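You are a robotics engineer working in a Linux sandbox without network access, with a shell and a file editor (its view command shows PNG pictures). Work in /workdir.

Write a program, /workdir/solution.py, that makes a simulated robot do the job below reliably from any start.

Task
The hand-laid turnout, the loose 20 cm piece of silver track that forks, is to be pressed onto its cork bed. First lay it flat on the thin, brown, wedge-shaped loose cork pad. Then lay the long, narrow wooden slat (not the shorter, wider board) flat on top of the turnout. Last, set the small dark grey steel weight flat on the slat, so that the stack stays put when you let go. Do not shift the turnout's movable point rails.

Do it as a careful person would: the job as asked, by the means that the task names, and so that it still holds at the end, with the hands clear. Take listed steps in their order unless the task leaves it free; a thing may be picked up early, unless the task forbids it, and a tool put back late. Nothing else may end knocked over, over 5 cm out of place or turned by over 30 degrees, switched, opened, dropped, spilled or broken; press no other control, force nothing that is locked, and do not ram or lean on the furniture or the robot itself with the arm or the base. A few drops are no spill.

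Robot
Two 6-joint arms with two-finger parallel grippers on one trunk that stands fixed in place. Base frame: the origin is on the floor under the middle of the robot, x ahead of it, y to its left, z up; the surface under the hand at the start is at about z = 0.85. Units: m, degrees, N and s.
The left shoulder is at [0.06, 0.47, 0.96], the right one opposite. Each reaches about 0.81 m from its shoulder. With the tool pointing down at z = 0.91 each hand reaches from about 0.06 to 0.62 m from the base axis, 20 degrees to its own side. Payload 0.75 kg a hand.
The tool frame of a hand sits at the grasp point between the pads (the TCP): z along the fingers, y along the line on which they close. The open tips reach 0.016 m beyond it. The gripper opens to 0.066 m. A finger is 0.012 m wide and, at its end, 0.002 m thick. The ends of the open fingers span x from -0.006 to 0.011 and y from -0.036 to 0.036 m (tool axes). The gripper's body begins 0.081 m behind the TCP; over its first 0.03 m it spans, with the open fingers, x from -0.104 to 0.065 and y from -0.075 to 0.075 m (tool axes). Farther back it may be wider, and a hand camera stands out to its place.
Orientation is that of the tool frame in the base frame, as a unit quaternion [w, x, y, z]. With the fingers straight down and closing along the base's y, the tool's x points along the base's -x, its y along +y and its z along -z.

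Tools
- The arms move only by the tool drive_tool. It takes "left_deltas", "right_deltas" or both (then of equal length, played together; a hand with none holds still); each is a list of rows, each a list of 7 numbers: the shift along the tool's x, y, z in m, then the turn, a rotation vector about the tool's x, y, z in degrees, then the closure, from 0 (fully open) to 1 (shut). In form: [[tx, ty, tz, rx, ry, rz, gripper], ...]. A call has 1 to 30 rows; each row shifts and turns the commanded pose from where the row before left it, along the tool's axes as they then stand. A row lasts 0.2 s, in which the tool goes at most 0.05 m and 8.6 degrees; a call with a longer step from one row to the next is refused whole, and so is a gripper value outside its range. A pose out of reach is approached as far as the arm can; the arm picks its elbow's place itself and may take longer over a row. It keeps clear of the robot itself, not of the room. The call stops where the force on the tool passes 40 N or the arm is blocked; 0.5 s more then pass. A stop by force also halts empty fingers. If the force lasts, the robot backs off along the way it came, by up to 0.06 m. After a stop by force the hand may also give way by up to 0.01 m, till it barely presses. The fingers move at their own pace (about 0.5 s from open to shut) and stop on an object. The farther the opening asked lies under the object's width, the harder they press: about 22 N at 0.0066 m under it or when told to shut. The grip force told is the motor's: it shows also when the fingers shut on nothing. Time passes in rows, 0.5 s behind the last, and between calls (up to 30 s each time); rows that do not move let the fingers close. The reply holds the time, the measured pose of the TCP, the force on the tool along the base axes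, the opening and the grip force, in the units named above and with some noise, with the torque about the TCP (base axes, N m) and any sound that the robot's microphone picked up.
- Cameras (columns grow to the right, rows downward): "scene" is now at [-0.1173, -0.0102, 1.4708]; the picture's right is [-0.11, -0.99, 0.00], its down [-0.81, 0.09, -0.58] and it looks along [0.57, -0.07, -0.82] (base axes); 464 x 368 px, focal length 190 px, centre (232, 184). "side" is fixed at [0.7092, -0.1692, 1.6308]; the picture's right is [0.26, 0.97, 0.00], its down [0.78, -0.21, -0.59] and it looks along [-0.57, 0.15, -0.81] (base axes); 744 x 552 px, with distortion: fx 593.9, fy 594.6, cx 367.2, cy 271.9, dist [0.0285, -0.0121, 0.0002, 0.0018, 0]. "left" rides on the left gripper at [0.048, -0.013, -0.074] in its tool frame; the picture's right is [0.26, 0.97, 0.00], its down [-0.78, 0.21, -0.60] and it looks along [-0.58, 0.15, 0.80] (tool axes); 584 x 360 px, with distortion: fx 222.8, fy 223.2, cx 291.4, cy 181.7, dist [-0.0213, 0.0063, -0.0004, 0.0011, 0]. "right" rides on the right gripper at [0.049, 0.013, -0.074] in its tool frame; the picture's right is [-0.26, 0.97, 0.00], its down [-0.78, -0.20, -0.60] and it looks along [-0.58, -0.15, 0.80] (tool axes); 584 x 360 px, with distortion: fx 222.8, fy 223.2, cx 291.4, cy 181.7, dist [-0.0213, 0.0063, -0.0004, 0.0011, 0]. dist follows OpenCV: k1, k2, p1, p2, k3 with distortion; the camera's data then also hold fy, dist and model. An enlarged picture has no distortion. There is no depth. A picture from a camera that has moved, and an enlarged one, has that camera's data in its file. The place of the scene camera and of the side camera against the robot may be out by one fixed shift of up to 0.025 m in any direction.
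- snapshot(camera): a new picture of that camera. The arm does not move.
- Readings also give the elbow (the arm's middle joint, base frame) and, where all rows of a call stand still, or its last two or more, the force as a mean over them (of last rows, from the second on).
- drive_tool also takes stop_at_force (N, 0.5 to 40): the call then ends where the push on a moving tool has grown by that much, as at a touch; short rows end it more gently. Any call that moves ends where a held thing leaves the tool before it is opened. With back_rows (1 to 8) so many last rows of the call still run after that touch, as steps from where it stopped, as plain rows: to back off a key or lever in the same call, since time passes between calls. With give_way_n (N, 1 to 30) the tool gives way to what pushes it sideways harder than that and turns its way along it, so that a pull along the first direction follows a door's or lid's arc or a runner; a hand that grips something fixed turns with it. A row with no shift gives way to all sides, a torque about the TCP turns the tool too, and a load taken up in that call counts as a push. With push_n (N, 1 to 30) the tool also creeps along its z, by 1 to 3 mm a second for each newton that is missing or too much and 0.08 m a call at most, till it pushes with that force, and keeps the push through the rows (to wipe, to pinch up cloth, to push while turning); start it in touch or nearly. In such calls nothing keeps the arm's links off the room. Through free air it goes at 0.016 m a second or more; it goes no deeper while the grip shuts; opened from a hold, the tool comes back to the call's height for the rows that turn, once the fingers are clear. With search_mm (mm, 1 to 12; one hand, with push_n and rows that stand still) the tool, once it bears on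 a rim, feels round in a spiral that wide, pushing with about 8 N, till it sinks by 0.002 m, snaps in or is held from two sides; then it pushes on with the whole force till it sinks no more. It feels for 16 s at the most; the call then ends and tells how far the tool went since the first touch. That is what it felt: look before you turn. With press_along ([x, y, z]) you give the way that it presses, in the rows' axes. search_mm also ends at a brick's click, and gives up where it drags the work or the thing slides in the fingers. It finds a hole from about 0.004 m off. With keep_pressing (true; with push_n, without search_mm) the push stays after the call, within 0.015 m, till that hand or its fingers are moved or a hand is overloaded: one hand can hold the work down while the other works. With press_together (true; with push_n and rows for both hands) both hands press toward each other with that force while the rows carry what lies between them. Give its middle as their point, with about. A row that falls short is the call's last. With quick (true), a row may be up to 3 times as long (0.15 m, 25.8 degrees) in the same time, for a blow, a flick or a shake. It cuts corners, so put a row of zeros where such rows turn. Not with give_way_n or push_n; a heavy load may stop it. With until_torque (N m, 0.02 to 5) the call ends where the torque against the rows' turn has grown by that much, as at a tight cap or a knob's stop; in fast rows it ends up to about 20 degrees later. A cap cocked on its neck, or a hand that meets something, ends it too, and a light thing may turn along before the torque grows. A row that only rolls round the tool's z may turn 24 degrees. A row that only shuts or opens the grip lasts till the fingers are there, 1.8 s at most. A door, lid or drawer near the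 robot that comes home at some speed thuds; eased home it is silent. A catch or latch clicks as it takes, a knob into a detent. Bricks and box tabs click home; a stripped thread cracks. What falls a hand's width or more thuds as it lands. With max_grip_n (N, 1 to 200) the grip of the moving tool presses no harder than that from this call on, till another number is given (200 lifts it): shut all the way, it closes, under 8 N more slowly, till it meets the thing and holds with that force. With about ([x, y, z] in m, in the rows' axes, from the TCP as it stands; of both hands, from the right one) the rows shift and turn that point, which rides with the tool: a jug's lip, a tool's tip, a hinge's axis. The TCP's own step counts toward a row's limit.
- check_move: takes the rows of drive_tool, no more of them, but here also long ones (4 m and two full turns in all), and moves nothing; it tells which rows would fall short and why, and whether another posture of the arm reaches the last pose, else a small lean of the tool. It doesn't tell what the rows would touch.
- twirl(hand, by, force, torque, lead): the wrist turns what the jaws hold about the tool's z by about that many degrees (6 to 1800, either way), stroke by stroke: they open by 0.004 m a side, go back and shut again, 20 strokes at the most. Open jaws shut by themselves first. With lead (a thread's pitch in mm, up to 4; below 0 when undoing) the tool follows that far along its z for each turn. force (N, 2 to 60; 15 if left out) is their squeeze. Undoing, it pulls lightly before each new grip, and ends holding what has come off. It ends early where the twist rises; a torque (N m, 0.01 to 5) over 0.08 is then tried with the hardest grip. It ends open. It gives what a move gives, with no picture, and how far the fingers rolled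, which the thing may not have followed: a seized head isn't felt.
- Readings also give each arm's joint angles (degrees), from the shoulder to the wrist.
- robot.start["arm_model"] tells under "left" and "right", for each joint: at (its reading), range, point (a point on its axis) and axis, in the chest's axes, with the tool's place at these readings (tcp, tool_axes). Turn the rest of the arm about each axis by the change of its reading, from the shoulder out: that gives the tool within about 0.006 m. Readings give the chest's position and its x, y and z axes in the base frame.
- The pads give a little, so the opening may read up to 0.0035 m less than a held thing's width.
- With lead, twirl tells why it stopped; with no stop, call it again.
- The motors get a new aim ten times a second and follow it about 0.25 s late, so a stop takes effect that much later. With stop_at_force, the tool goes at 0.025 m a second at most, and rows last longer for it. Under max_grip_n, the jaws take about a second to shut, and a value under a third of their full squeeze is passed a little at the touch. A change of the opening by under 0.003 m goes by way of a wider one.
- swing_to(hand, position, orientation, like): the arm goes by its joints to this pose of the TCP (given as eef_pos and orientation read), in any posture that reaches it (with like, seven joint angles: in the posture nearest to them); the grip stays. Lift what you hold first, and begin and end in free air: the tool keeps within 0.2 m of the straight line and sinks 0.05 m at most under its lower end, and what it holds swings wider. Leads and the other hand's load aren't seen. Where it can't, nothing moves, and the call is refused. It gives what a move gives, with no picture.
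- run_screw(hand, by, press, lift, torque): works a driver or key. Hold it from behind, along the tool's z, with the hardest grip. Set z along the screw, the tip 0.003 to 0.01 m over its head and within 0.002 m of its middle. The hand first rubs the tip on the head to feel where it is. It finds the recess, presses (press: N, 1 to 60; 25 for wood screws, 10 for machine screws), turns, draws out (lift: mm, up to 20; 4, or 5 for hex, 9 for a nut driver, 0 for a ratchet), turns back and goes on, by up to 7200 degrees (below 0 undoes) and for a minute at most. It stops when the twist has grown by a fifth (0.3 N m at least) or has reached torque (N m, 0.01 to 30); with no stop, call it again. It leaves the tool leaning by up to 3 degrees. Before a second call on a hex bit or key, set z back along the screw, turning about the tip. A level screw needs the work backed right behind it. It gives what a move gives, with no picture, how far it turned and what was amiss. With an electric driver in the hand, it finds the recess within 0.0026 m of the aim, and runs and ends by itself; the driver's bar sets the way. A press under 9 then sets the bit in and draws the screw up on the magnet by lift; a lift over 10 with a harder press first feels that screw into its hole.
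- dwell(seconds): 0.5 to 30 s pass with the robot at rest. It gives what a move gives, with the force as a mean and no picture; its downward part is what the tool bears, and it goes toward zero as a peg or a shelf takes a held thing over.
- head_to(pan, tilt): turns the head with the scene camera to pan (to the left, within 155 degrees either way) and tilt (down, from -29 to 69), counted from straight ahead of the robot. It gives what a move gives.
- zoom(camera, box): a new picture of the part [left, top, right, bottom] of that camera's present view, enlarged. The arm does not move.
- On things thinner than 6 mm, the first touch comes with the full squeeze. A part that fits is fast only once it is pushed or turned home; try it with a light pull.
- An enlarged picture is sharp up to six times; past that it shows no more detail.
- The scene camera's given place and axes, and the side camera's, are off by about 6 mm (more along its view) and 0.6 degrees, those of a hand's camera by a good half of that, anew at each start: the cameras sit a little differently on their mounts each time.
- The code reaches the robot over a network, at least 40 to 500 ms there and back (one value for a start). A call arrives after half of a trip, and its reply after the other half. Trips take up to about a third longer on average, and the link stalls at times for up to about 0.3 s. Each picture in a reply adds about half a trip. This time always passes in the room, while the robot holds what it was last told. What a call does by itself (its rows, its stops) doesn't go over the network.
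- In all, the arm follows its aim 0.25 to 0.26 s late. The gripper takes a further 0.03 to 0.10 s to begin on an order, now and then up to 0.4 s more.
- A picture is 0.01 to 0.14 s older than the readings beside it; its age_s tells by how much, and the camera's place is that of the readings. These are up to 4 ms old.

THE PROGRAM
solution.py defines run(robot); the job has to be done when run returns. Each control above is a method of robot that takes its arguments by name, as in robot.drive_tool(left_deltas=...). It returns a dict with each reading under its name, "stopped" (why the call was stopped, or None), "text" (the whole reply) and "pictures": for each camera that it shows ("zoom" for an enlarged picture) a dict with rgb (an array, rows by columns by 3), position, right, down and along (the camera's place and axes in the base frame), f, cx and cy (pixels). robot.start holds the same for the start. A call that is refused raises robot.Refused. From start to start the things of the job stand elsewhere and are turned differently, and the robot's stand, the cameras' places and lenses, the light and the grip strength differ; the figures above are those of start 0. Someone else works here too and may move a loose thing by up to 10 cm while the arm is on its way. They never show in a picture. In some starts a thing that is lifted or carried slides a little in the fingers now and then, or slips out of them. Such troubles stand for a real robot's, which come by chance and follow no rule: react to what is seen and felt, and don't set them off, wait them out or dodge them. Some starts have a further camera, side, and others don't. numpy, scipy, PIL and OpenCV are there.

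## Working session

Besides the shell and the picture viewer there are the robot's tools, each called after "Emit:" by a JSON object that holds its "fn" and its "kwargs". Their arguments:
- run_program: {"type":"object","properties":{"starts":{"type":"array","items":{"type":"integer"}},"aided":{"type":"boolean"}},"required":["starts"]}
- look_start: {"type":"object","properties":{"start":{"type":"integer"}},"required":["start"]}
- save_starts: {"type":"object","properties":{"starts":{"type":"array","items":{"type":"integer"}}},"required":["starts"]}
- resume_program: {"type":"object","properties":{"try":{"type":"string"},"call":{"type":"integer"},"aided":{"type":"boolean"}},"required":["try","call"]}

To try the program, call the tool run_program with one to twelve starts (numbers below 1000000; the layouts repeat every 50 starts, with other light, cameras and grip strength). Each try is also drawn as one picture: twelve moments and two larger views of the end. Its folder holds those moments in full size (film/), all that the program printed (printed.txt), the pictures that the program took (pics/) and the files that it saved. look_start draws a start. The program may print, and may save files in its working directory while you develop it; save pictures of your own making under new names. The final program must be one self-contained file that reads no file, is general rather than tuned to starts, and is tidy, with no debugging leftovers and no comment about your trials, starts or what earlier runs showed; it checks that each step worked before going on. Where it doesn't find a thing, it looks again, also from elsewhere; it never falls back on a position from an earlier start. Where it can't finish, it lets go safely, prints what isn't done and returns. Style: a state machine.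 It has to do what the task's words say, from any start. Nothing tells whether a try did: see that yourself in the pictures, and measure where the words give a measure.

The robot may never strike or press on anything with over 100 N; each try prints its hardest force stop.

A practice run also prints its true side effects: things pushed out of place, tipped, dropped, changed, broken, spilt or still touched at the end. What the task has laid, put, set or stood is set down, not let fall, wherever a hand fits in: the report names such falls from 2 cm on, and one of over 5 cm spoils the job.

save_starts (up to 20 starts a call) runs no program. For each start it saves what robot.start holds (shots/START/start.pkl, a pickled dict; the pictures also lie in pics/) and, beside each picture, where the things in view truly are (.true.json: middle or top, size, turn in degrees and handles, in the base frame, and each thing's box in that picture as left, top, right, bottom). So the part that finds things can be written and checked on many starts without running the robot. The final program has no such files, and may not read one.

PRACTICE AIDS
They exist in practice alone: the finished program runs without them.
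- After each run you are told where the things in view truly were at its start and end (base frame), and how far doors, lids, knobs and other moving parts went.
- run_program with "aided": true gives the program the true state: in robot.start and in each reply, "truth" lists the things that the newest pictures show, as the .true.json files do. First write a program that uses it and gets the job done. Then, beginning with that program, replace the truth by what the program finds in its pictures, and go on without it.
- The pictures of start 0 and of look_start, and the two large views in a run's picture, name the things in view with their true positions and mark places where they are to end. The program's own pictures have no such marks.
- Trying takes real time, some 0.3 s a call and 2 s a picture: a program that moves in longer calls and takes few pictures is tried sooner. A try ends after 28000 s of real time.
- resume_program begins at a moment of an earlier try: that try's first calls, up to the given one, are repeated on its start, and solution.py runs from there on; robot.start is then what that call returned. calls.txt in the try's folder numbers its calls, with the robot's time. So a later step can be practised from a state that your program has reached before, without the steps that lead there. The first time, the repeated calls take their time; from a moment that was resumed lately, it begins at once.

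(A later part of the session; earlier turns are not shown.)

Emit:
{"fn": "run_program", "kwargs": {"starts": [1415,1417,1418,1420,1421,1423,1424,1425,1426,1427,1428,1429]}}

```text
start 1415: the program ran to its end; ended at 261 s after 155 calls; force stops 0; side effects: none; picture: runs/076_start1415/film.png
truly, at the start (base frame, m): hand-laid turnout middle [0.359, -0.06, 0.851], turned -90.0 degrees; cork turnout pad middle [0.288, -0.166, 0.851], turned -90.0 degrees; wooden slat middle [0.432, 0.059, 0.852], turned 65.0 degrees; steel gluing weight middle [0.303, 0.076, 0.86], turned 154.0 degrees; point blades middle [0.326, -0.052, 0.852], turned to 0.0 degrees (shut 0.0, open 1.0); throw bar middle [0.273, -0.048, 0.851], slid to 0.0 (shut 0.0, open 0.002); basswood tie board middle [0.522, -0.38, 0.851], turned -90.0 degrees; sanding block middle [0.535, 0.275, 0.865], turned -86.0 degrees; needle file middle [0.629, -0.088, 0.851], turned -55.0 degrees; glue spreader middle [0.61, 0.08, 0.852], turned -90.0 degrees; scrap of sandpaper middle [0.62, 0.026, 0.852]; art brush middle [0.39, -0.535, 0.855], turned -2.0 degrees; track cleaning block middle [0.615, 0.28, 0.859], turned -82.0 degrees; spool of solder middle [0.598, 0.38, 0.866], turned -90.0 degrees; black plastic chip middle [0.727, -0.098, 0.851], turned -90.0 degrees; tie stain jar lid middle [0.39, -0.61, 0.895], turned -90.0 degrees
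truly, at the end (base frame, m): hand-laid turnout middle [0.277, -0.167, 0.854], turned -173.0 degrees; cork turnout pad middle [0.288, -0.166, 0.851], turned -90.0 degrees; wooden slat middle [0.283, -0.166, 0.858], turned 94.0 degrees; steel gluing weight middle [0.282, -0.167, 0.87], turned 94.0 degrees; art brush middle [0.39, -0.535, 0.855], turned -2.0 degrees; tie stain jar lid middle [0.39, -0.61, 0.895], turned -90.0 degrees; point blades middle [0.281, -0.133, 0.855], turned to 0.0 degrees (shut 0.0, open 1.0); tie stain jar middle [0.39, -0.61, 0.874], turned -90.0 degrees; basswood tie board middle [0.522, -0.38, 0.851], turned -90.0 degrees; sanding block middle [0.535, 0.275, 0.865], turned -86.0 degrees; throw bar middle [0.277, -0.08, 0.854], slid to 0.0001 (shut 0.0, open 0.002); pencil middle [0.515, 0.5, 0.854], turned -87.0 degrees; teaspoon middle [0.29, -0.65, 0.857], turned -85.0 degrees; offcut of ties middle [0.565, 0.46, 0.851], turned -75.0 degrees; spool of solder middle [0.598, 0.38, 0.866], turned -90.0 degrees; tumbler middle [0.49, -0.65, 0.896], turned -90.0 degrees
truly, parts that move: point blades turns from 0 (shut) to 1 (open) degrees: 0 at the start, 0 to 0 on the way, 0 at the end; throw bar slides from 0 (shut) to 2 (open) mm: 0 at the start, 0 to 0.1 on the way, 0.1 at the end; nippers handle turns from 0 (shut) to 56 (open) degrees: -0 at the start, -0 to -0 on the way, -0 at the end
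approach: the slat is not where it was
Done: turnout on the cork pad, slat on the turnout, weight on the slat.

start 1417: the program ran to its end; ended at 202 s after 142 calls; force stops 0; side effects: none; picture: runs/076_start1417/film.png
truly, at the start (base frame, m): hand-laid turnout middle [0.359, -0.06, 0.851], turned -90.0 degrees; cork turnout pad middle [0.466, -0.208, 0.851], turned -73.0 degrees; wooden slat middle [0.401, 0.143, 0.852], turned -116.0 degrees; steel gluing weight middle [0.391, -0.013, 0.86], turned -5.0 degrees; point blades middle [0.326, -0.052, 0.852], turned to 0.0 degrees (shut 0.0, open 1.0); throw bar middle [0.273, -0.048, 0.851], slid to 0.0 (shut 0.0, open 0.002); needle file middle [0.629, -0.088, 0.851], turned -55.0 degrees; basswood tie board middle [0.522, -0.38, 0.851], turned -90.0 degrees; scrap of sandpaper middle [0.62, 0.026, 0.852]; sanding block middle [0.535, 0.275, 0.865], turned -86.0 degrees; glue spreader middle [0.61, 0.08, 0.852], turned -90.0 degrees; art brush middle [0.39, -0.535, 0.855], turned -2.0 degrees; black plastic chip middle [0.727, -0.098, 0.851], turned -90.0 degrees; yellow foam shim middle [0.721, -0.041, 0.851], turned -90.0 degrees
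truly, at the end (base frame, m): hand-laid turnout middle [0.455, -0.213, 0.854], turned -157.0 degrees; cork turnout pad middle [0.466, -0.208, 0.851], turned -73.0 degrees; wooden slat middle [0.461, -0.209, 0.858], turned -70.0 degrees; steel gluing weight middle [0.461, -0.209, 0.87], turned -70.0 degrees; art brush middle [0.39, -0.535, 0.855], turned -2.0 degrees; tie stain jar lid middle [0.39, -0.61, 0.895], turned -90.0 degrees; basswood tie board middle [0.522, -0.38, 0.851], turned -90.0 degrees; tie stain jar middle [0.39, -0.61, 0.874], turned -90.0 degrees; point blades middle [0.449, -0.179, 0.855], turned to 0.0 degrees (shut 0.0, open 1.0); sanding block middle [0.535, 0.275, 0.865], turned -86.0 degrees; throw bar middle [0.431, -0.13, 0.854], slid to 0.0 (shut 0.0, open 0.002); pencil middle [0.515, 0.5, 0.854], turned -87.0 degrees; teaspoon middle [0.29, -0.65, 0.857], turned -85.0 degrees; spool of solder middle [0.598, 0.38, 0.866], turned -90.0 degrees; tumbler middle [0.49, -0.65, 0.896], turned -90.0 degrees; paper cup middle [0.39, -0.74, 0.906], turned -90.0 degrees
truly, parts that move: point blades turns from 0 (shut) to 1 (open) degrees: 0 at the start, 0 to 0 on the way, 0 at the end; throw bar slides from 0 (shut) to 2 (open) mm: 0 at the start, 0 to 0 on the way, 0 at the end; nippers handle turns from 0 (shut) to 56 (open) degrees: -0 at the start, -0 to -0 on the way, -0 at the end
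approach: the slat is not where it was
Done: turnout on the cork pad, slat on the turnout, weight on the slat.

start 1418: the program ran to its end; ended at 274 s after 168 calls; force stops 0; side effects: none; picture: runs/076_start1418/film.png
truly, at the start (base frame, m): hand-laid turnout middle [0.359, -0.06, 0.851], turned -90.0 degrees; cork turnout pad middle [0.433, -0.214, 0.851], turned 35.0 degrees; wooden slat middle [0.445, 0.177, 0.852], turned 91.0 degrees; steel gluing weight middle [0.343, 0.097, 0.86], turned 141.0 degrees; point blades middle [0.326, -0.052, 0.852], turned to 0.0 degrees (shut 0.0, open 1.0); throw bar middle [0.273, -0.048, 0.851], slid to 0.0 (shut 0.0, open 0.002); sanding block middle [0.535, 0.275, 0.865], turned -86.0 degrees; tie stub middle [0.585, 0.074, 0.851], turned -40.0 degrees; glue spreader middle [0.61, 0.08, 0.852], turned -90.0 degrees; scrap of sandpaper middle [0.62, 0.026, 0.852]; dried glue flake middle [0.626, -0.116, 0.85], turned -90.0 degrees; basswood tie board middle [0.522, -0.38, 0.851], turned -90.0 degrees; needle file middle [0.629, -0.088, 0.851], turned -55.0 degrees; track cleaning block middle [0.615, 0.28, 0.859], turned -82.0 degrees; spool of solder middle [0.598, 0.38, 0.866], turned -90.0 degrees; nippers handle middle [0.724, 0.12, 0.857], turned to -0.0 degrees (shut 0.0, open 56.0)
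truly, at the end (base frame, m): hand-laid turnout middle [0.441, -0.222, 0.854], turned -49.0 degrees; cork turnout pad middle [0.433, -0.214, 0.851], turned 35.0 degrees; wooden slat middle [0.437, -0.219, 0.858], turned 38.0 degrees; steel gluing weight middle [0.434, -0.223, 0.87], turned 38.0 degrees; throw bar middle [0.37, -0.27, 0.854], slid to 0.0 (shut 0.0, open 0.002); point blades middle [0.411, -0.238, 0.855], turned to 0.0 degrees (shut 0.0, open 1.0); art brush middle [0.39, -0.535, 0.855], turned -2.0 degrees; tie stain jar lid middle [0.39, -0.61, 0.895], turned -90.0 degrees; basswood tie board middle [0.522, -0.38, 0.851], turned -90.0 degrees; tie stain jar middle [0.39, -0.61, 0.874], turned -90.0 degrees; sanding block middle [0.535, 0.275, 0.865], turned -86.0 degrees; pencil middle [0.515, 0.5, 0.854], turned -87.0 degrees; teaspoon middle [0.29, -0.65, 0.857], turned -85.0 degrees; spool of solder middle [0.598, 0.38, 0.866], turned -90.0 degrees; tumbler middle [0.49, -0.65, 0.896], turned -90.0 degrees; track cleaning block middle [0.615, 0.28, 0.859], turned -82.0 degrees
truly, parts that move: point blades turns from 0 (shut) to 1 (open) degrees: 0 at the start, 0 to 0 on the way, 0 at the end; throw bar slides from 0 (shut) to 2 (open) mm: 0 at the start, 0 to 0 on the way, 0 at the end; nippers handle turns from 0 (shut) to 56 (open) degrees: -0 at the start, -0 to -0 on the way, -0 at the end
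Done: turnout on the cork pad, slat on the turnout, weight on the slat.

start 1420: the program ran to its end; ended at 249 s after 174 calls; force stops 0; side effects: none; picture: runs/076_start1420/film.png
truly, at the start (base frame, m): hand-laid turnout middle [0.359, -0.01, 0.851], turned -90.0 degrees; cork turnout pad middle [0.436, -0.187, 0.851], turned -50.0 degrees; wooden slat middle [0.499, 0.039, 0.852], turned 96.0 degrees; steel gluing weight middle [0.42, 0.088, 0.86], turned -108.0 degrees; point blades middle [0.326, -0.002, 0.852], turned to 0.0 degrees (shut 0.0, open 1.0); throw bar middle [0.273, 0.001, 0.851], slid to 0.0 (shut 0.0, open 0.002); basswood tie board middle [0.522, -0.33, 0.851], turned -90.0 degrees; art brush middle [0.39, -0.485, 0.855], turned -2.0 degrees; sanding block middle [0.535, 0.325, 0.865], turned -86.0 degrees; glue spreader middle [0.61, 0.13, 0.852], turned -90.0 degrees; needle file middle [0.629, -0.039, 0.851], turned -55.0 degrees; scrap of sandpaper middle [0.62, 0.076, 0.852]; tie stain jar lid middle [0.39, -0.56, 0.895], turned -90.0 degrees; tie stain jar middle [0.39, -0.56, 0.874], turned -90.0 degrees; track cleaning block middle [0.615, 0.33, 0.859], turned -82.0 degrees; sponge middle [0.59, -0.53, 0.866]
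truly, at the end (base frame, m): hand-laid turnout middle [0.433, -0.199, 0.854], turned -133.0 degrees; cork turnout pad middle [0.436, -0.187, 0.851], turned -50.0 degrees; wooden slat middle [0.432, -0.19, 0.858], turned 134.0 degrees; steel gluing weight middle [0.431, -0.193, 0.87], turned 133.0 degrees; tie stain jar lid middle [0.39, -0.56, 0.895], turned -90.0 degrees; art brush middle [0.39, -0.485, 0.855], turned -2.0 degrees; tie stain jar middle [0.39, -0.56, 0.874], turned -90.0 degrees; point blades middle [0.414, -0.17, 0.855], turned to -0.0 degrees (shut 0.0, open 1.0); teaspoon middle [0.29, -0.6, 0.857], turned -85.0 degrees; basswood tie board middle [0.522, -0.33, 0.851], turned -90.0 degrees; throw bar middle [0.378, -0.132, 0.854], slid to -0.0 (shut 0.0, open 0.002); sanding block middle [0.535, 0.325, 0.865], turned -86.0 degrees; tumbler middle [0.49, -0.6, 0.896], turned -90.0 degrees; paper cup middle [0.39, -0.69, 0.906], turned -90.0 degrees; pencil middle [0.515, 0.55, 0.854], turned -87.0 degrees; spool of solder middle [0.598, 0.43, 0.866], turned -90.0 degrees
truly, parts that move: point blades turns from 0 (shut) to 1 (open) degrees: 0 at the start, 0 to 0 on the way, -0 at the end; throw bar slides from 0 (shut) to 2 (open) mm: 0 at the start, 0 to 0 on the way, -0 at the end; nippers handle turns from 0 (shut) to 56 (open) degrees: -0 at the start, -0 to -0 on the way, -0 at the end
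transport: left arm: stopped in row 14 (left hand): the held thing left the tool; the commanded pose is now the measured one
Done: turnout on the cork pad, slat on the turnout, weight on the slat.

start 1421: the program ran to its end; ended at 276 s after 174 calls; force stops 0; side effects: none; picture: runs/076_start1421/film.png
truly, at the start (base frame, m): hand-laid turnout middle [0.359, 0.04, 0.851], turned -90.0 degrees; cork turnout pad middle [0.314, -0.045, 0.851], turned -148.0 degrees; wooden slat middle [0.489, 0.163, 0.852], turned -149.0 degrees; steel gluing weight middle [0.282, 0.136, 0.86], turned -75.0 degrees; sanding block middle [0.535, 0.375, 0.865], turned -86.0 degrees; point blades middle [0.326, 0.048, 0.852], turned to 0.0 degrees (shut 0.0, open 1.0); throw bar middle [0.273, 0.052, 0.851], slid to 0.0 (shut 0.0, open 0.002); track cleaning block middle [0.615, 0.38, 0.859], turned -82.0 degrees; glue spreader middle [0.61, 0.18, 0.852], turned -90.0 degrees; scrap of sandpaper middle [0.62, 0.126, 0.852]; spool of solder middle [0.598, 0.48, 0.866], turned -90.0 degrees; nippers handle middle [0.724, 0.22, 0.857], turned to -0.0 degrees (shut 0.0, open 56.0); pencil middle [0.515, 0.6, 0.854], turned -87.0 degrees; needle file middle [0.629, 0.012, 0.851], turned -55.0 degrees; basswood tie board middle [0.522, -0.28, 0.851], turned -90.0 degrees; strip of plastic ties middle [0.783, 0.205, 0.851], turned -87.0 degrees
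truly, at the end (base frame, m): hand-laid turnout middle [0.307, -0.036, 0.854], turned 129.0 degrees; cork turnout pad middle [0.314, -0.045, 0.851], turned -148.0 degrees; wooden slat middle [0.311, -0.043, 0.858], turned -144.0 degrees; steel gluing weight middle [0.311, -0.042, 0.87], turned -144.0 degrees; tie stain jar lid middle [0.39, -0.51, 0.895], turned -90.0 degrees; art brush middle [0.39, -0.435, 0.855], turned -2.0 degrees; tie stain jar middle [0.39, -0.51, 0.874], turned -90.0 degrees; teaspoon middle [0.29, -0.55, 0.857], turned -85.0 degrees; paper cup middle [0.39, -0.64, 0.906], turned -90.0 degrees; tumbler middle [0.49, -0.55, 0.896], turned -90.0 degrees; sanding block middle [0.535, 0.375, 0.865], turned -86.0 degrees; basswood tie board middle [0.522, -0.28, 0.851], turned -90.0 degrees; sponge middle [0.59, -0.48, 0.866]; pencil middle [0.515, 0.6, 0.854], turned -87.0 degrees; track cleaning block middle [0.615, 0.38, 0.859], turned -82.0 degrees; spool of solder middle [0.598, 0.48, 0.866], turned -90.0 degrees
truly, parts that move: point blades turns from 0 (shut) to 1 (open) degrees: 0 at the start, 0 to 0 on the way, 0 at the end; throw bar slides from 0 (shut) to 2 (open) mm: 0 at the start, 0 to 0 on the way, 0 at the end; nippers handle turns from 0 (shut) to 56 (open) degrees: -0 at the start, -0 to -0 on the way, -0 at the end
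transport: left arm: stopped in row 4 (left hand): the held thing left the tool; the commanded pose is now the measured one
transport: right arm: stopped in row 6 (right hand): the held thing left the tool; the commanded pose is now the measured one
Done: turnout on the cork pad, slat on the turnout, weight on the slat.

start 1423: the program ran to its end; ended at 268 s after 182 calls; force stops 0; side effects: none; picture: runs/076_start1423/film.png
truly, at the start (base frame, m): hand-laid turnout middle [0.359, -0.01, 0.851], turned -90.0 degrees; cork turnout pad middle [0.429, -0.158, 0.851], turned -157.0 degrees; wooden slat middle [0.519, 0.098, 0.852], turned -98.0 degrees; steel gluing weight middle [0.37, 0.111, 0.86], turned 91.0 degrees; point blades middle [0.326, -0.002, 0.852], turned to 0.0 degrees (shut 0.0, open 1.0); basswood tie board middle [0.522, -0.33, 0.851], turned -90.0 degrees; sanding block middle [0.535, 0.325, 0.865], turned -86.0 degrees; art brush middle [0.39, -0.485, 0.855], turned -2.0 degrees; needle file middle [0.629, -0.039, 0.851], turned -55.0 degrees; glue spreader middle [0.61, 0.13, 0.852], turned -90.0 degrees; scrap of sandpaper middle [0.62, 0.076, 0.852]; tie stain jar lid middle [0.39, -0.56, 0.895], turned -90.0 degrees; track cleaning block middle [0.615, 0.33, 0.859], turned -82.0 degrees; tie stain jar middle [0.39, -0.56, 0.874], turned -90.0 degrees; black plastic chip middle [0.727, -0.048, 0.851], turned -90.0 degrees; white styrene chip middle [0.712, -0.003, 0.851], turned -90.0 degrees
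truly, at the end (base frame, m): hand-laid turnout middle [0.421, -0.15, 0.854], turned 120.0 degrees; cork turnout pad middle [0.429, -0.158, 0.851], turned -157.0 degrees; wooden slat middle [0.427, -0.155, 0.858], turned -153.0 degrees; steel gluing weight middle [0.427, -0.155, 0.87], turned 27.0 degrees; tie stain jar lid middle [0.39, -0.56, 0.895], turned -90.0 degrees; art brush middle [0.39, -0.485, 0.855], turned -2.0 degrees; tie stain jar middle [0.39, -0.56, 0.874], turned -90.0 degrees; teaspoon middle [0.29, -0.6, 0.857], turned -85.0 degrees; basswood tie board middle [0.522, -0.33, 0.851], turned -90.0 degrees; sanding block middle [0.535, 0.325, 0.865], turned -86.0 degrees; point blades middle [0.454, -0.14, 0.855], turned to 0.0 degrees (shut 0.0, open 1.0); tumbler middle [0.49, -0.6, 0.896], turned -90.0 degrees; paper cup middle [0.39, -0.69, 0.906], turned -90.0 degrees; pencil middle [0.515, 0.55, 0.854], turned -87.0 degrees; offcut of ties middle [0.565, 0.51, 0.851], turned -75.0 degrees; spool of solder middle [0.598, 0.43, 0.866], turned -90.0 degrees
truly, parts that move: point blades turns from 0 (shut) to 1 (open) degrees: 0 at the start, 0 to 0 on the way, 0 at the end; throw bar slides from 0 (shut) to 2 (open) mm: 0 at the start, 0 to 0 on the way, 0 at the end; nippers handle turns from 0 (shut) to 56 (open) degrees: -0 at the start, -0 to -0 on the way, -0 at the end
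Done: turnout on the cork pad, slat on the turnout, weight on the slat.

start 1424: the program ran to its end; ended at 338 s after 222 calls; force stops 0; side effects: none; picture: runs/076_start1424/film.png
truly, at the start (base frame, m): hand-laid turnout middle [0.409, -0.01, 0.851], turned -90.0 degrees; cork turnout pad middle [0.454, -0.171, 0.851], turned -161.0 degrees; wooden slat middle [0.562, 0.112, 0.852], turned 108.0 degrees; steel gluing weight middle [0.468, 0.203, 0.86], turned 68.0 degrees; throw bar middle [0.323, 0.001, 0.851], slid to 0.0 (shut 0.0, open 0.002); point blades middle [0.376, -0.002, 0.852], turned to 0.0 degrees (shut 0.0, open 1.0); sanding block middle [0.585, 0.325, 0.865], turned -86.0 degrees; tie stub middle [0.635, 0.124, 0.851], turned -40.0 degrees; basswood tie board middle [0.572, -0.33, 0.851], turned -90.0 degrees; glue spreader middle [0.66, 0.13, 0.852], turned -90.0 degrees; track cleaning block middle [0.665, 0.33, 0.859], turned -82.0 degrees; scrap of sandpaper middle [0.67, 0.076, 0.852]; needle file middle [0.679, -0.039, 0.851], turned -55.0 degrees; art brush middle [0.44, -0.485, 0.855], turned -2.0 degrees; spool of solder middle [0.648, 0.43, 0.866], turned -90.0 degrees; pencil middle [0.565, 0.55, 0.854], turned -87.0 degrees
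truly, at the end (base frame, m): hand-laid turnout middle [0.446, -0.162, 0.854], turned 115.0 degrees; cork turnout pad middle [0.454, -0.171, 0.851], turned -161.0 degrees; wooden slat middle [0.444, -0.17, 0.858], turned 22.0 degrees; steel gluing weight middle [0.443, -0.17, 0.87], turned 22.0 degrees; tie stain jar lid middle [0.44, -0.56, 0.895], turned -90.0 degrees; art brush middle [0.44, -0.485, 0.855], turned -2.0 degrees; tie stain jar middle [0.44, -0.56, 0.874], turned -90.0 degrees; teaspoon middle [0.34, -0.6, 0.857], turned -85.0 degrees; point blades middle [0.48, -0.155, 0.855], turned to 0.0 degrees (shut 0.0, open 1.0); basswood tie board middle [0.572, -0.33, 0.851], turned -90.0 degrees; sanding block middle [0.585, 0.325, 0.865], turned -86.0 degrees; paper cup middle [0.44, -0.69, 0.906], turned -90.0 degrees; tumbler middle [0.54, -0.6, 0.896], turned -90.0 degrees; throw bar middle [0.528, -0.136, 0.854], slid to 0.0 (shut 0.0, open 0.002); pencil middle [0.565, 0.55, 0.854], turned -87.0 degrees
truly, parts that move: throw bar slides from 0 (shut) to 2 (open) mm: 0 at the start, 0 to 0 on the way, 0 at the end; point blades turns from 0 (shut) to 1 (open) degrees: 0 at the start, 0 to 0 on the way, 0 at the end; nippers handle turns from 0 (shut) to 56 (open) degrees: -0 at the start, -0 to -0 on the way, -0 at the end
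grasp: right arm: stopped in row 6 (right hand): the held thing left the tool; the commanded pose is now the measured one
transport: right arm: stopped in row 9 (right hand): the held thing left the tool; the commanded pose is now the measured one
Done: turnout on the cork pad, slat on the turnout, weight on the slat.

start 1425: the program ran to its end; ended at 320 s after 229 calls; force stops 0; side effects: none; picture: runs/076_start1425/film.png
truly, at the start (base frame, m): hand-laid turnout middle [0.359, -0.06, 0.851], turned -90.0 degrees; cork turnout pad middle [0.444, -0.234, 0.851], turned 135.0 degrees; wooden slat middle [0.375, 0.107, 0.852], turned 2.0 degrees; steel gluing weight middle [0.347, -0.001, 0.86], turned -73.0 degrees; point blades middle [0.326, -0.052, 0.852], turned to 0.0 degrees (shut 0.0, open 1.0); throw bar middle [0.273, -0.048, 0.851], slid to 0.0 (shut 0.0, open 0.002); basswood tie board middle [0.522, -0.38, 0.851], turned -90.0 degrees; needle file middle [0.629, -0.088, 0.851], turned -55.0 degrees; art brush middle [0.39, -0.535, 0.855], turned -2.0 degrees; sanding block middle [0.535, 0.275, 0.865], turned -86.0 degrees; glue spreader middle [0.61, 0.08, 0.852], turned -90.0 degrees; scrap of sandpaper middle [0.62, 0.026, 0.852]; tie stain jar lid middle [0.39, -0.61, 0.895], turned -90.0 degrees; tie stain jar middle [0.39, -0.61, 0.874], turned -90.0 degrees; black plastic chip middle [0.727, -0.098, 0.851], turned -90.0 degrees; yellow foam shim middle [0.721, -0.041, 0.851], turned -90.0 degrees
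truly, at the end (base frame, m): hand-laid turnout middle [0.449, -0.227, 0.854], turned 52.0 degrees; cork turnout pad middle [0.444, -0.234, 0.851], turned 135.0 degrees; wooden slat middle [0.445, -0.231, 0.858], turned 139.0 degrees; steel gluing weight middle [0.445, -0.232, 0.87], turned 140.0 degrees; art brush middle [0.39, -0.535, 0.855], turned -2.0 degrees; tie stain jar lid middle [0.39, -0.61, 0.895], turned -90.0 degrees; point blades middle [0.471, -0.253, 0.855], turned to 0.0 degrees (shut 0.0, open 1.0); tie stain jar middle [0.39, -0.61, 0.874], turned -90.0 degrees; throw bar middle [0.51, -0.288, 0.854], slid to 0.0 (shut 0.0, open 0.002); basswood tie board middle [0.522, -0.38, 0.851], turned -90.0 degrees; sanding block middle [0.535, 0.275, 0.865], turned -86.0 degrees; pencil middle [0.515, 0.5, 0.854], turned -87.0 degrees; teaspoon middle [0.29, -0.65, 0.857], turned -85.0 degrees; spool of solder middle [0.598, 0.38, 0.866], turned -90.0 degrees; tumbler middle [0.49, -0.65, 0.896], turned -90.0 degrees; paper cup middle [0.39, -0.74, 0.906], turned -90.0 degrees
truly, parts that move: point blades turns from 0 (shut) to 1 (open) degrees: 0 at the start, 0 to 0 on the way, 0 at the end; throw bar slides from 0 (shut) to 2 (open) mm: 0 at the start, 0 to 0 on the way, 0 at the end; nippers handle turns from 0 (shut) to 56 (open) degrees: -0 at the start, -0 to -0 on the way, -0 at the end
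grasp: right arm: stopped in row 6 (right hand): the held thing left the tool; the commanded pose is now the measured one
transport: right arm: stopped in row 20 (right hand): the held thing left the tool; the commanded pose is now the measured one
transport: right arm: stopped in row 7 (right hand): the held thing left the tool; the commanded pose is now the measured one
Done: turnout on the cork pad, slat on the turnout, weight on the slat.

start 1426: the program ran to its end; ended at 246 s after 171 calls; force stops 0; side effects: none; picture: runs/076_start1426/film.png
truly, at the start (base frame, m): hand-laid turnout middle [0.409, -0.06, 0.851], turned -90.0 degrees; cork turnout pad middle [0.414, -0.167, 0.851], turned -21.0 degrees; wooden slat middle [0.497, 0.058, 0.852], turned -71.0 degrees; steel gluing weight middle [0.362, 0.106, 0.86], turned 58.0 degrees; point blades middle [0.376, -0.052, 0.852], turned to 0.0 degrees (shut 0.0, open 1.0); throw bar middle [0.323, -0.049, 0.851], slid to 0.0 (shut 0.0, open 0.002); basswood tie board middle [0.572, -0.38, 0.851], turned -90.0 degrees; sanding block middle [0.585, 0.275, 0.865], turned -86.0 degrees; needle file middle [0.679, -0.089, 0.851], turned -55.0 degrees; glue spreader middle [0.66, 0.08, 0.852], turned -90.0 degrees; scrap of sandpaper middle [0.67, 0.026, 0.852]; art brush middle [0.44, -0.535, 0.855], turned -2.0 degrees; track cleaning block middle [0.665, 0.28, 0.859], turned -82.0 degrees; tie stain jar lid middle [0.44, -0.61, 0.895], turned -90.0 degrees; spool of solder middle [0.648, 0.38, 0.866], turned -90.0 degrees; tie stain jar middle [0.44, -0.61, 0.874], turned -90.0 degrees
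truly, at the end (base frame, m): hand-laid turnout middle [0.414, -0.176, 0.854], turned -104.0 degrees; cork turnout pad middle [0.414, -0.167, 0.851], turned -21.0 degrees; wooden slat middle [0.413, -0.171, 0.858], turned 163.0 degrees; steel gluing weight middle [0.413, -0.17, 0.87], turned -17.0 degrees; throw bar middle [0.333, -0.145, 0.854], slid to 0.0 (shut 0.0, open 0.002); point blades middle [0.383, -0.161, 0.855], turned to 0.0 degrees (shut 0.0, open 1.0); art brush middle [0.44, -0.535, 0.855], turned -2.0 degrees; tie stain jar lid middle [0.44, -0.61, 0.895], turned -90.0 degrees; tie stain jar middle [0.44, -0.61, 0.874], turned -90.0 degrees; basswood tie board middle [0.572, -0.38, 0.851], turned -90.0 degrees; teaspoon middle [0.34, -0.65, 0.857], turned -85.0 degrees; sanding block middle [0.585, 0.275, 0.865], turned -86.0 degrees; pencil middle [0.565, 0.5, 0.854], turned -87.0 degrees
truly, parts that move: point blades turns from 0 (shut) to 1 (open) degrees: 0 at the start, 0 to 0 on the way, 0 at the end; throw bar slides from 0 (shut) to 2 (open) mm: 0 at the start, 0 to 0 on the way, 0 at the end; nippers handle turns from 0 (shut) to 56 (open) degrees: -0 at the start, -0 to -0 on the way, -0 at the end
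Done: turnout on the cork pad, slat on the turnout, weight on the slat.

start 1427: the program ran to its end; ended at 280 s after 181 calls; force stops 0; side effects: none; picture: runs/076_start1427/film.png
truly, at the start (base frame, m): hand-laid turnout middle [0.409, -0.06, 0.851], turned -90.0 degrees; cork turnout pad middle [0.323, -0.267, 0.851], turned 81.0 degrees; wooden slat middle [0.462, 0.09, 0.852], turned 140.0 degrees; steel gluing weight middle [0.313, 0.125, 0.86], turned 97.0 degrees; throw bar middle [0.323, -0.049, 0.851], slid to 0.0 (shut 0.0, open 0.002); point blades middle [0.376, -0.052, 0.852], turned to 0.0 degrees (shut 0.0, open 1.0); sanding block middle [0.585, 0.275, 0.865], turned -86.0 degrees; basswood tie board middle [0.572, -0.38, 0.851], turned -90.0 degrees; glue spreader middle [0.66, 0.08, 0.852], turned -90.0 degrees; scrap of sandpaper middle [0.67, 0.026, 0.852]; art brush middle [0.44, -0.535, 0.855], turned -2.0 degrees; track cleaning block middle [0.665, 0.28, 0.859], turned -82.0 degrees; needle file middle [0.679, -0.089, 0.851], turned -55.0 degrees; tie stain jar lid middle [0.44, -0.61, 0.895], turned -90.0 degrees; spool of solder middle [0.648, 0.38, 0.866], turned -90.0 degrees; tie stain jar middle [0.44, -0.61, 0.874], turned -90.0 degrees
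truly, at the end (base frame, m): hand-laid turnout middle [0.335, -0.266, 0.854], turned -2.0 degrees; cork turnout pad middle [0.323, -0.267, 0.851], turned 81.0 degrees; wooden slat middle [0.329, -0.266, 0.858], turned 85.0 degrees; steel gluing weight middle [0.329, -0.267, 0.87], turned 85.0 degrees; point blades middle [0.325, -0.299, 0.855], turned to 0.0 degrees (shut 0.0, open 1.0); art brush middle [0.44, -0.535, 0.855], turned -2.0 degrees; tie stain jar lid middle [0.44, -0.61, 0.895], turned -90.0 degrees; tie stain jar middle [0.44, -0.61, 0.874], turned -90.0 degrees; basswood tie board middle [0.572, -0.38, 0.851], turned -90.0 degrees; teaspoon middle [0.34, -0.65, 0.857], turned -85.0 degrees; sanding block middle [0.585, 0.275, 0.865], turned -86.0 degrees; pencil middle [0.565, 0.5, 0.854], turned -87.0 degrees
truly, parts that move: throw bar slides from 0 (shut) to 2 (open) mm: 0 at the start, 0 to 0 on the way, 0 at the end; point blades turns from 0 (shut) to 1 (open) degrees: 0 at the start, 0 to 0 on the way, 0 at the end; nippers handle turns from 0 (shut) to 56 (open) degrees: -0 at the start, -0 to -0 on the way, -0 at the end
Done: turnout on the cork pad, slat on the turnout, weight on the slat.

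start 1428: the program ran to its end; ended at 215 s after 137 calls; force stops 0; side effects: none; picture: runs/076_start1428/film.png
truly, at the start (base frame, m): hand-laid turnout middle [0.359, -0.01, 0.851], turned -90.0 degrees; cork turnout pad middle [0.413, -0.151, 0.851], turned 157.0 degrees; wooden slat middle [0.51, 0.086, 0.852], turned -81.0 degrees; steel gluing weight middle [0.294, 0.045, 0.86], turned 25.0 degrees; throw bar middle [0.273, 0.002, 0.851], slid to 0.0 (shut 0.0, open 0.002); point blades middle [0.326, -0.002, 0.852], turned to 0.0 degrees (shut 0.0, open 1.0); basswood tie board middle [0.522, -0.33, 0.851], turned -90.0 degrees; art brush middle [0.39, -0.485, 0.855], turned -2.0 degrees; dried glue flake middle [0.626, -0.066, 0.85], turned -90.0 degrees; needle file middle [0.629, -0.038, 0.851], turned -55.0 degrees; tie stub middle [0.585, 0.124, 0.851], turned -40.0 degrees; tie stain jar lid middle [0.39, -0.56, 0.895], turned -90.0 degrees; tie stain jar middle [0.39, -0.56, 0.874], turned -90.0 degrees; glue spreader middle [0.61, 0.13, 0.852], turned -90.0 degrees; scrap of sandpaper middle [0.62, 0.076, 0.852]; sanding block middle [0.535, 0.325, 0.865], turned -86.0 degrees
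truly, at the end (base frame, m): hand-laid turnout middle [0.415, -0.14, 0.854], turned 74.0 degrees; cork turnout pad middle [0.413, -0.151, 0.851], turned 157.0 degrees; wooden slat middle [0.415, -0.146, 0.858], turned 161.0 degrees; steel gluing weight middle [0.414, -0.149, 0.87], turned -19.0 degrees; tie stain jar lid middle [0.39, -0.56, 0.895], turned -90.0 degrees; art brush middle [0.39, -0.485, 0.855], turned -2.0 degrees; tie stain jar middle [0.39, -0.56, 0.874], turned -90.0 degrees; teaspoon middle [0.29, -0.6, 0.857], turned -85.0 degrees; basswood tie board middle [0.522, -0.33, 0.851], turned -90.0 degrees; sanding block middle [0.535, 0.325, 0.865], turned -86.0 degrees; point blades middle [0.445, -0.157, 0.855], turned to 0.0 degrees (shut 0.0, open 1.0); tumbler middle [0.49, -0.6, 0.896], turned -90.0 degrees; pencil middle [0.515, 0.55, 0.854], turned -87.0 degrees; paper cup middle [0.39, -0.69, 0.906], turned -90.0 degrees; offcut of ties middle [0.565, 0.51, 0.851], turned -75.0 degrees; spool of solder middle [0.598, 0.43, 0.866], turned -90.0 degrees
truly, parts that move: throw bar slides from 0 (shut) to 2 (open) mm: 0 at the start, 0 to 0 on the way, 0 at the end; point blades turns from 0 (shut) to 1 (open) degrees: 0 at the start, 0 to 0 on the way, 0 at the end; nippers handle turns from 0 (shut) to 56 (open) degrees: -0 at the start, -0 to -0 on the way, -0 at the end
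Done: turnout on the cork pad, slat on the turnout, weight on the slat.

start 1429: the program ran to its end; ended at 255 s after 177 calls; force stops 0; side effects: none; picture: runs/076_start1429/film.png
truly, at the start (base frame, m): hand-laid turnout middle [0.309, -0.06, 0.851], turned -90.0 degrees; cork turnout pad middle [0.241, -0.129, 0.851], turned -14.0 degrees; wooden slat middle [0.442, 0.059, 0.852], turned 57.0 degrees; steel gluing weight middle [0.333, 0.057, 0.86], turned -40.0 degrees; point blades middle [0.276, -0.052, 0.852], turned to 0.0 degrees (shut 0.0, open 1.0); basswood tie board middle [0.472, -0.38, 0.851], turned -90.0 degrees; throw bar middle [0.223, -0.049, 0.851], slid to 0.0 (shut 0.0, open 0.002); dried glue flake middle [0.576, -0.116, 0.85], turned -90.0 degrees; needle file middle [0.579, -0.089, 0.851], turned -55.0 degrees; art brush middle [0.34, -0.535, 0.855], turned -2.0 degrees; sanding block middle [0.485, 0.275, 0.865], turned -86.0 degrees; glue spreader middle [0.56, 0.08, 0.852], turned -90.0 degrees; scrap of sandpaper middle [0.57, 0.026, 0.852]; black plastic chip middle [0.677, -0.098, 0.851], turned -90.0 degrees; white styrene chip middle [0.662, -0.053, 0.851], turned -90.0 degrees; bent tie offcut middle [0.689, -0.078, 0.851], turned -90.0 degrees
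truly, at the end (base frame, m): hand-laid turnout middle [0.24, -0.14, 0.854], turned -98.0 degrees; cork turnout pad middle [0.241, -0.129, 0.851], turned -14.0 degrees; wooden slat middle [0.238, -0.133, 0.858], turned 169.0 degrees; steel gluing weight middle [0.238, -0.136, 0.87], turned -11.0 degrees; art brush middle [0.34, -0.535, 0.855], turned -2.0 degrees; tie stain jar lid middle [0.34, -0.61, 0.895], turned -90.0 degrees; basswood tie board middle [0.472, -0.38, 0.851], turned -90.0 degrees; sanding block middle [0.485, 0.275, 0.865], turned -86.0 degrees; tie stain jar middle [0.34, -0.61, 0.874], turned -90.0 degrees; point blades middle [0.208, -0.128, 0.855], turned to 0.0 degrees (shut 0.0, open 1.0); pencil middle [0.465, 0.5, 0.854], turned -87.0 degrees; throw bar middle [0.156, -0.117, 0.854], slid to 0.0 (shut 0.0, open 0.002); spool of solder middle [0.548, 0.38, 0.866], turned -90.0 degrees; teaspoon middle [0.24, -0.65, 0.857], turned -85.0 degrees; tumbler middle [0.44, -0.65, 0.896], turned -90.0 degrees; track cleaning block middle [0.565, 0.28, 0.859], turned -82.0 degrees
truly, parts that move: point blades turns from 0 (shut) to 1 (open) degrees: 0 at the start, 0 to 0 on the way, 0 at the end; throw bar slides from 0 (shut) to 2 (open) mm: 0 at the start, 0 to 0 on the way, 0 at the end; nippers handle turns from 0 (shut) to 56 (open) degrees: -0 at the start, -0 to -0 on the way, -0 at the end
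approach: the turnout is not where it was
Done: turnout on the cork pad, slat on the turnout, weight on the slat.
```

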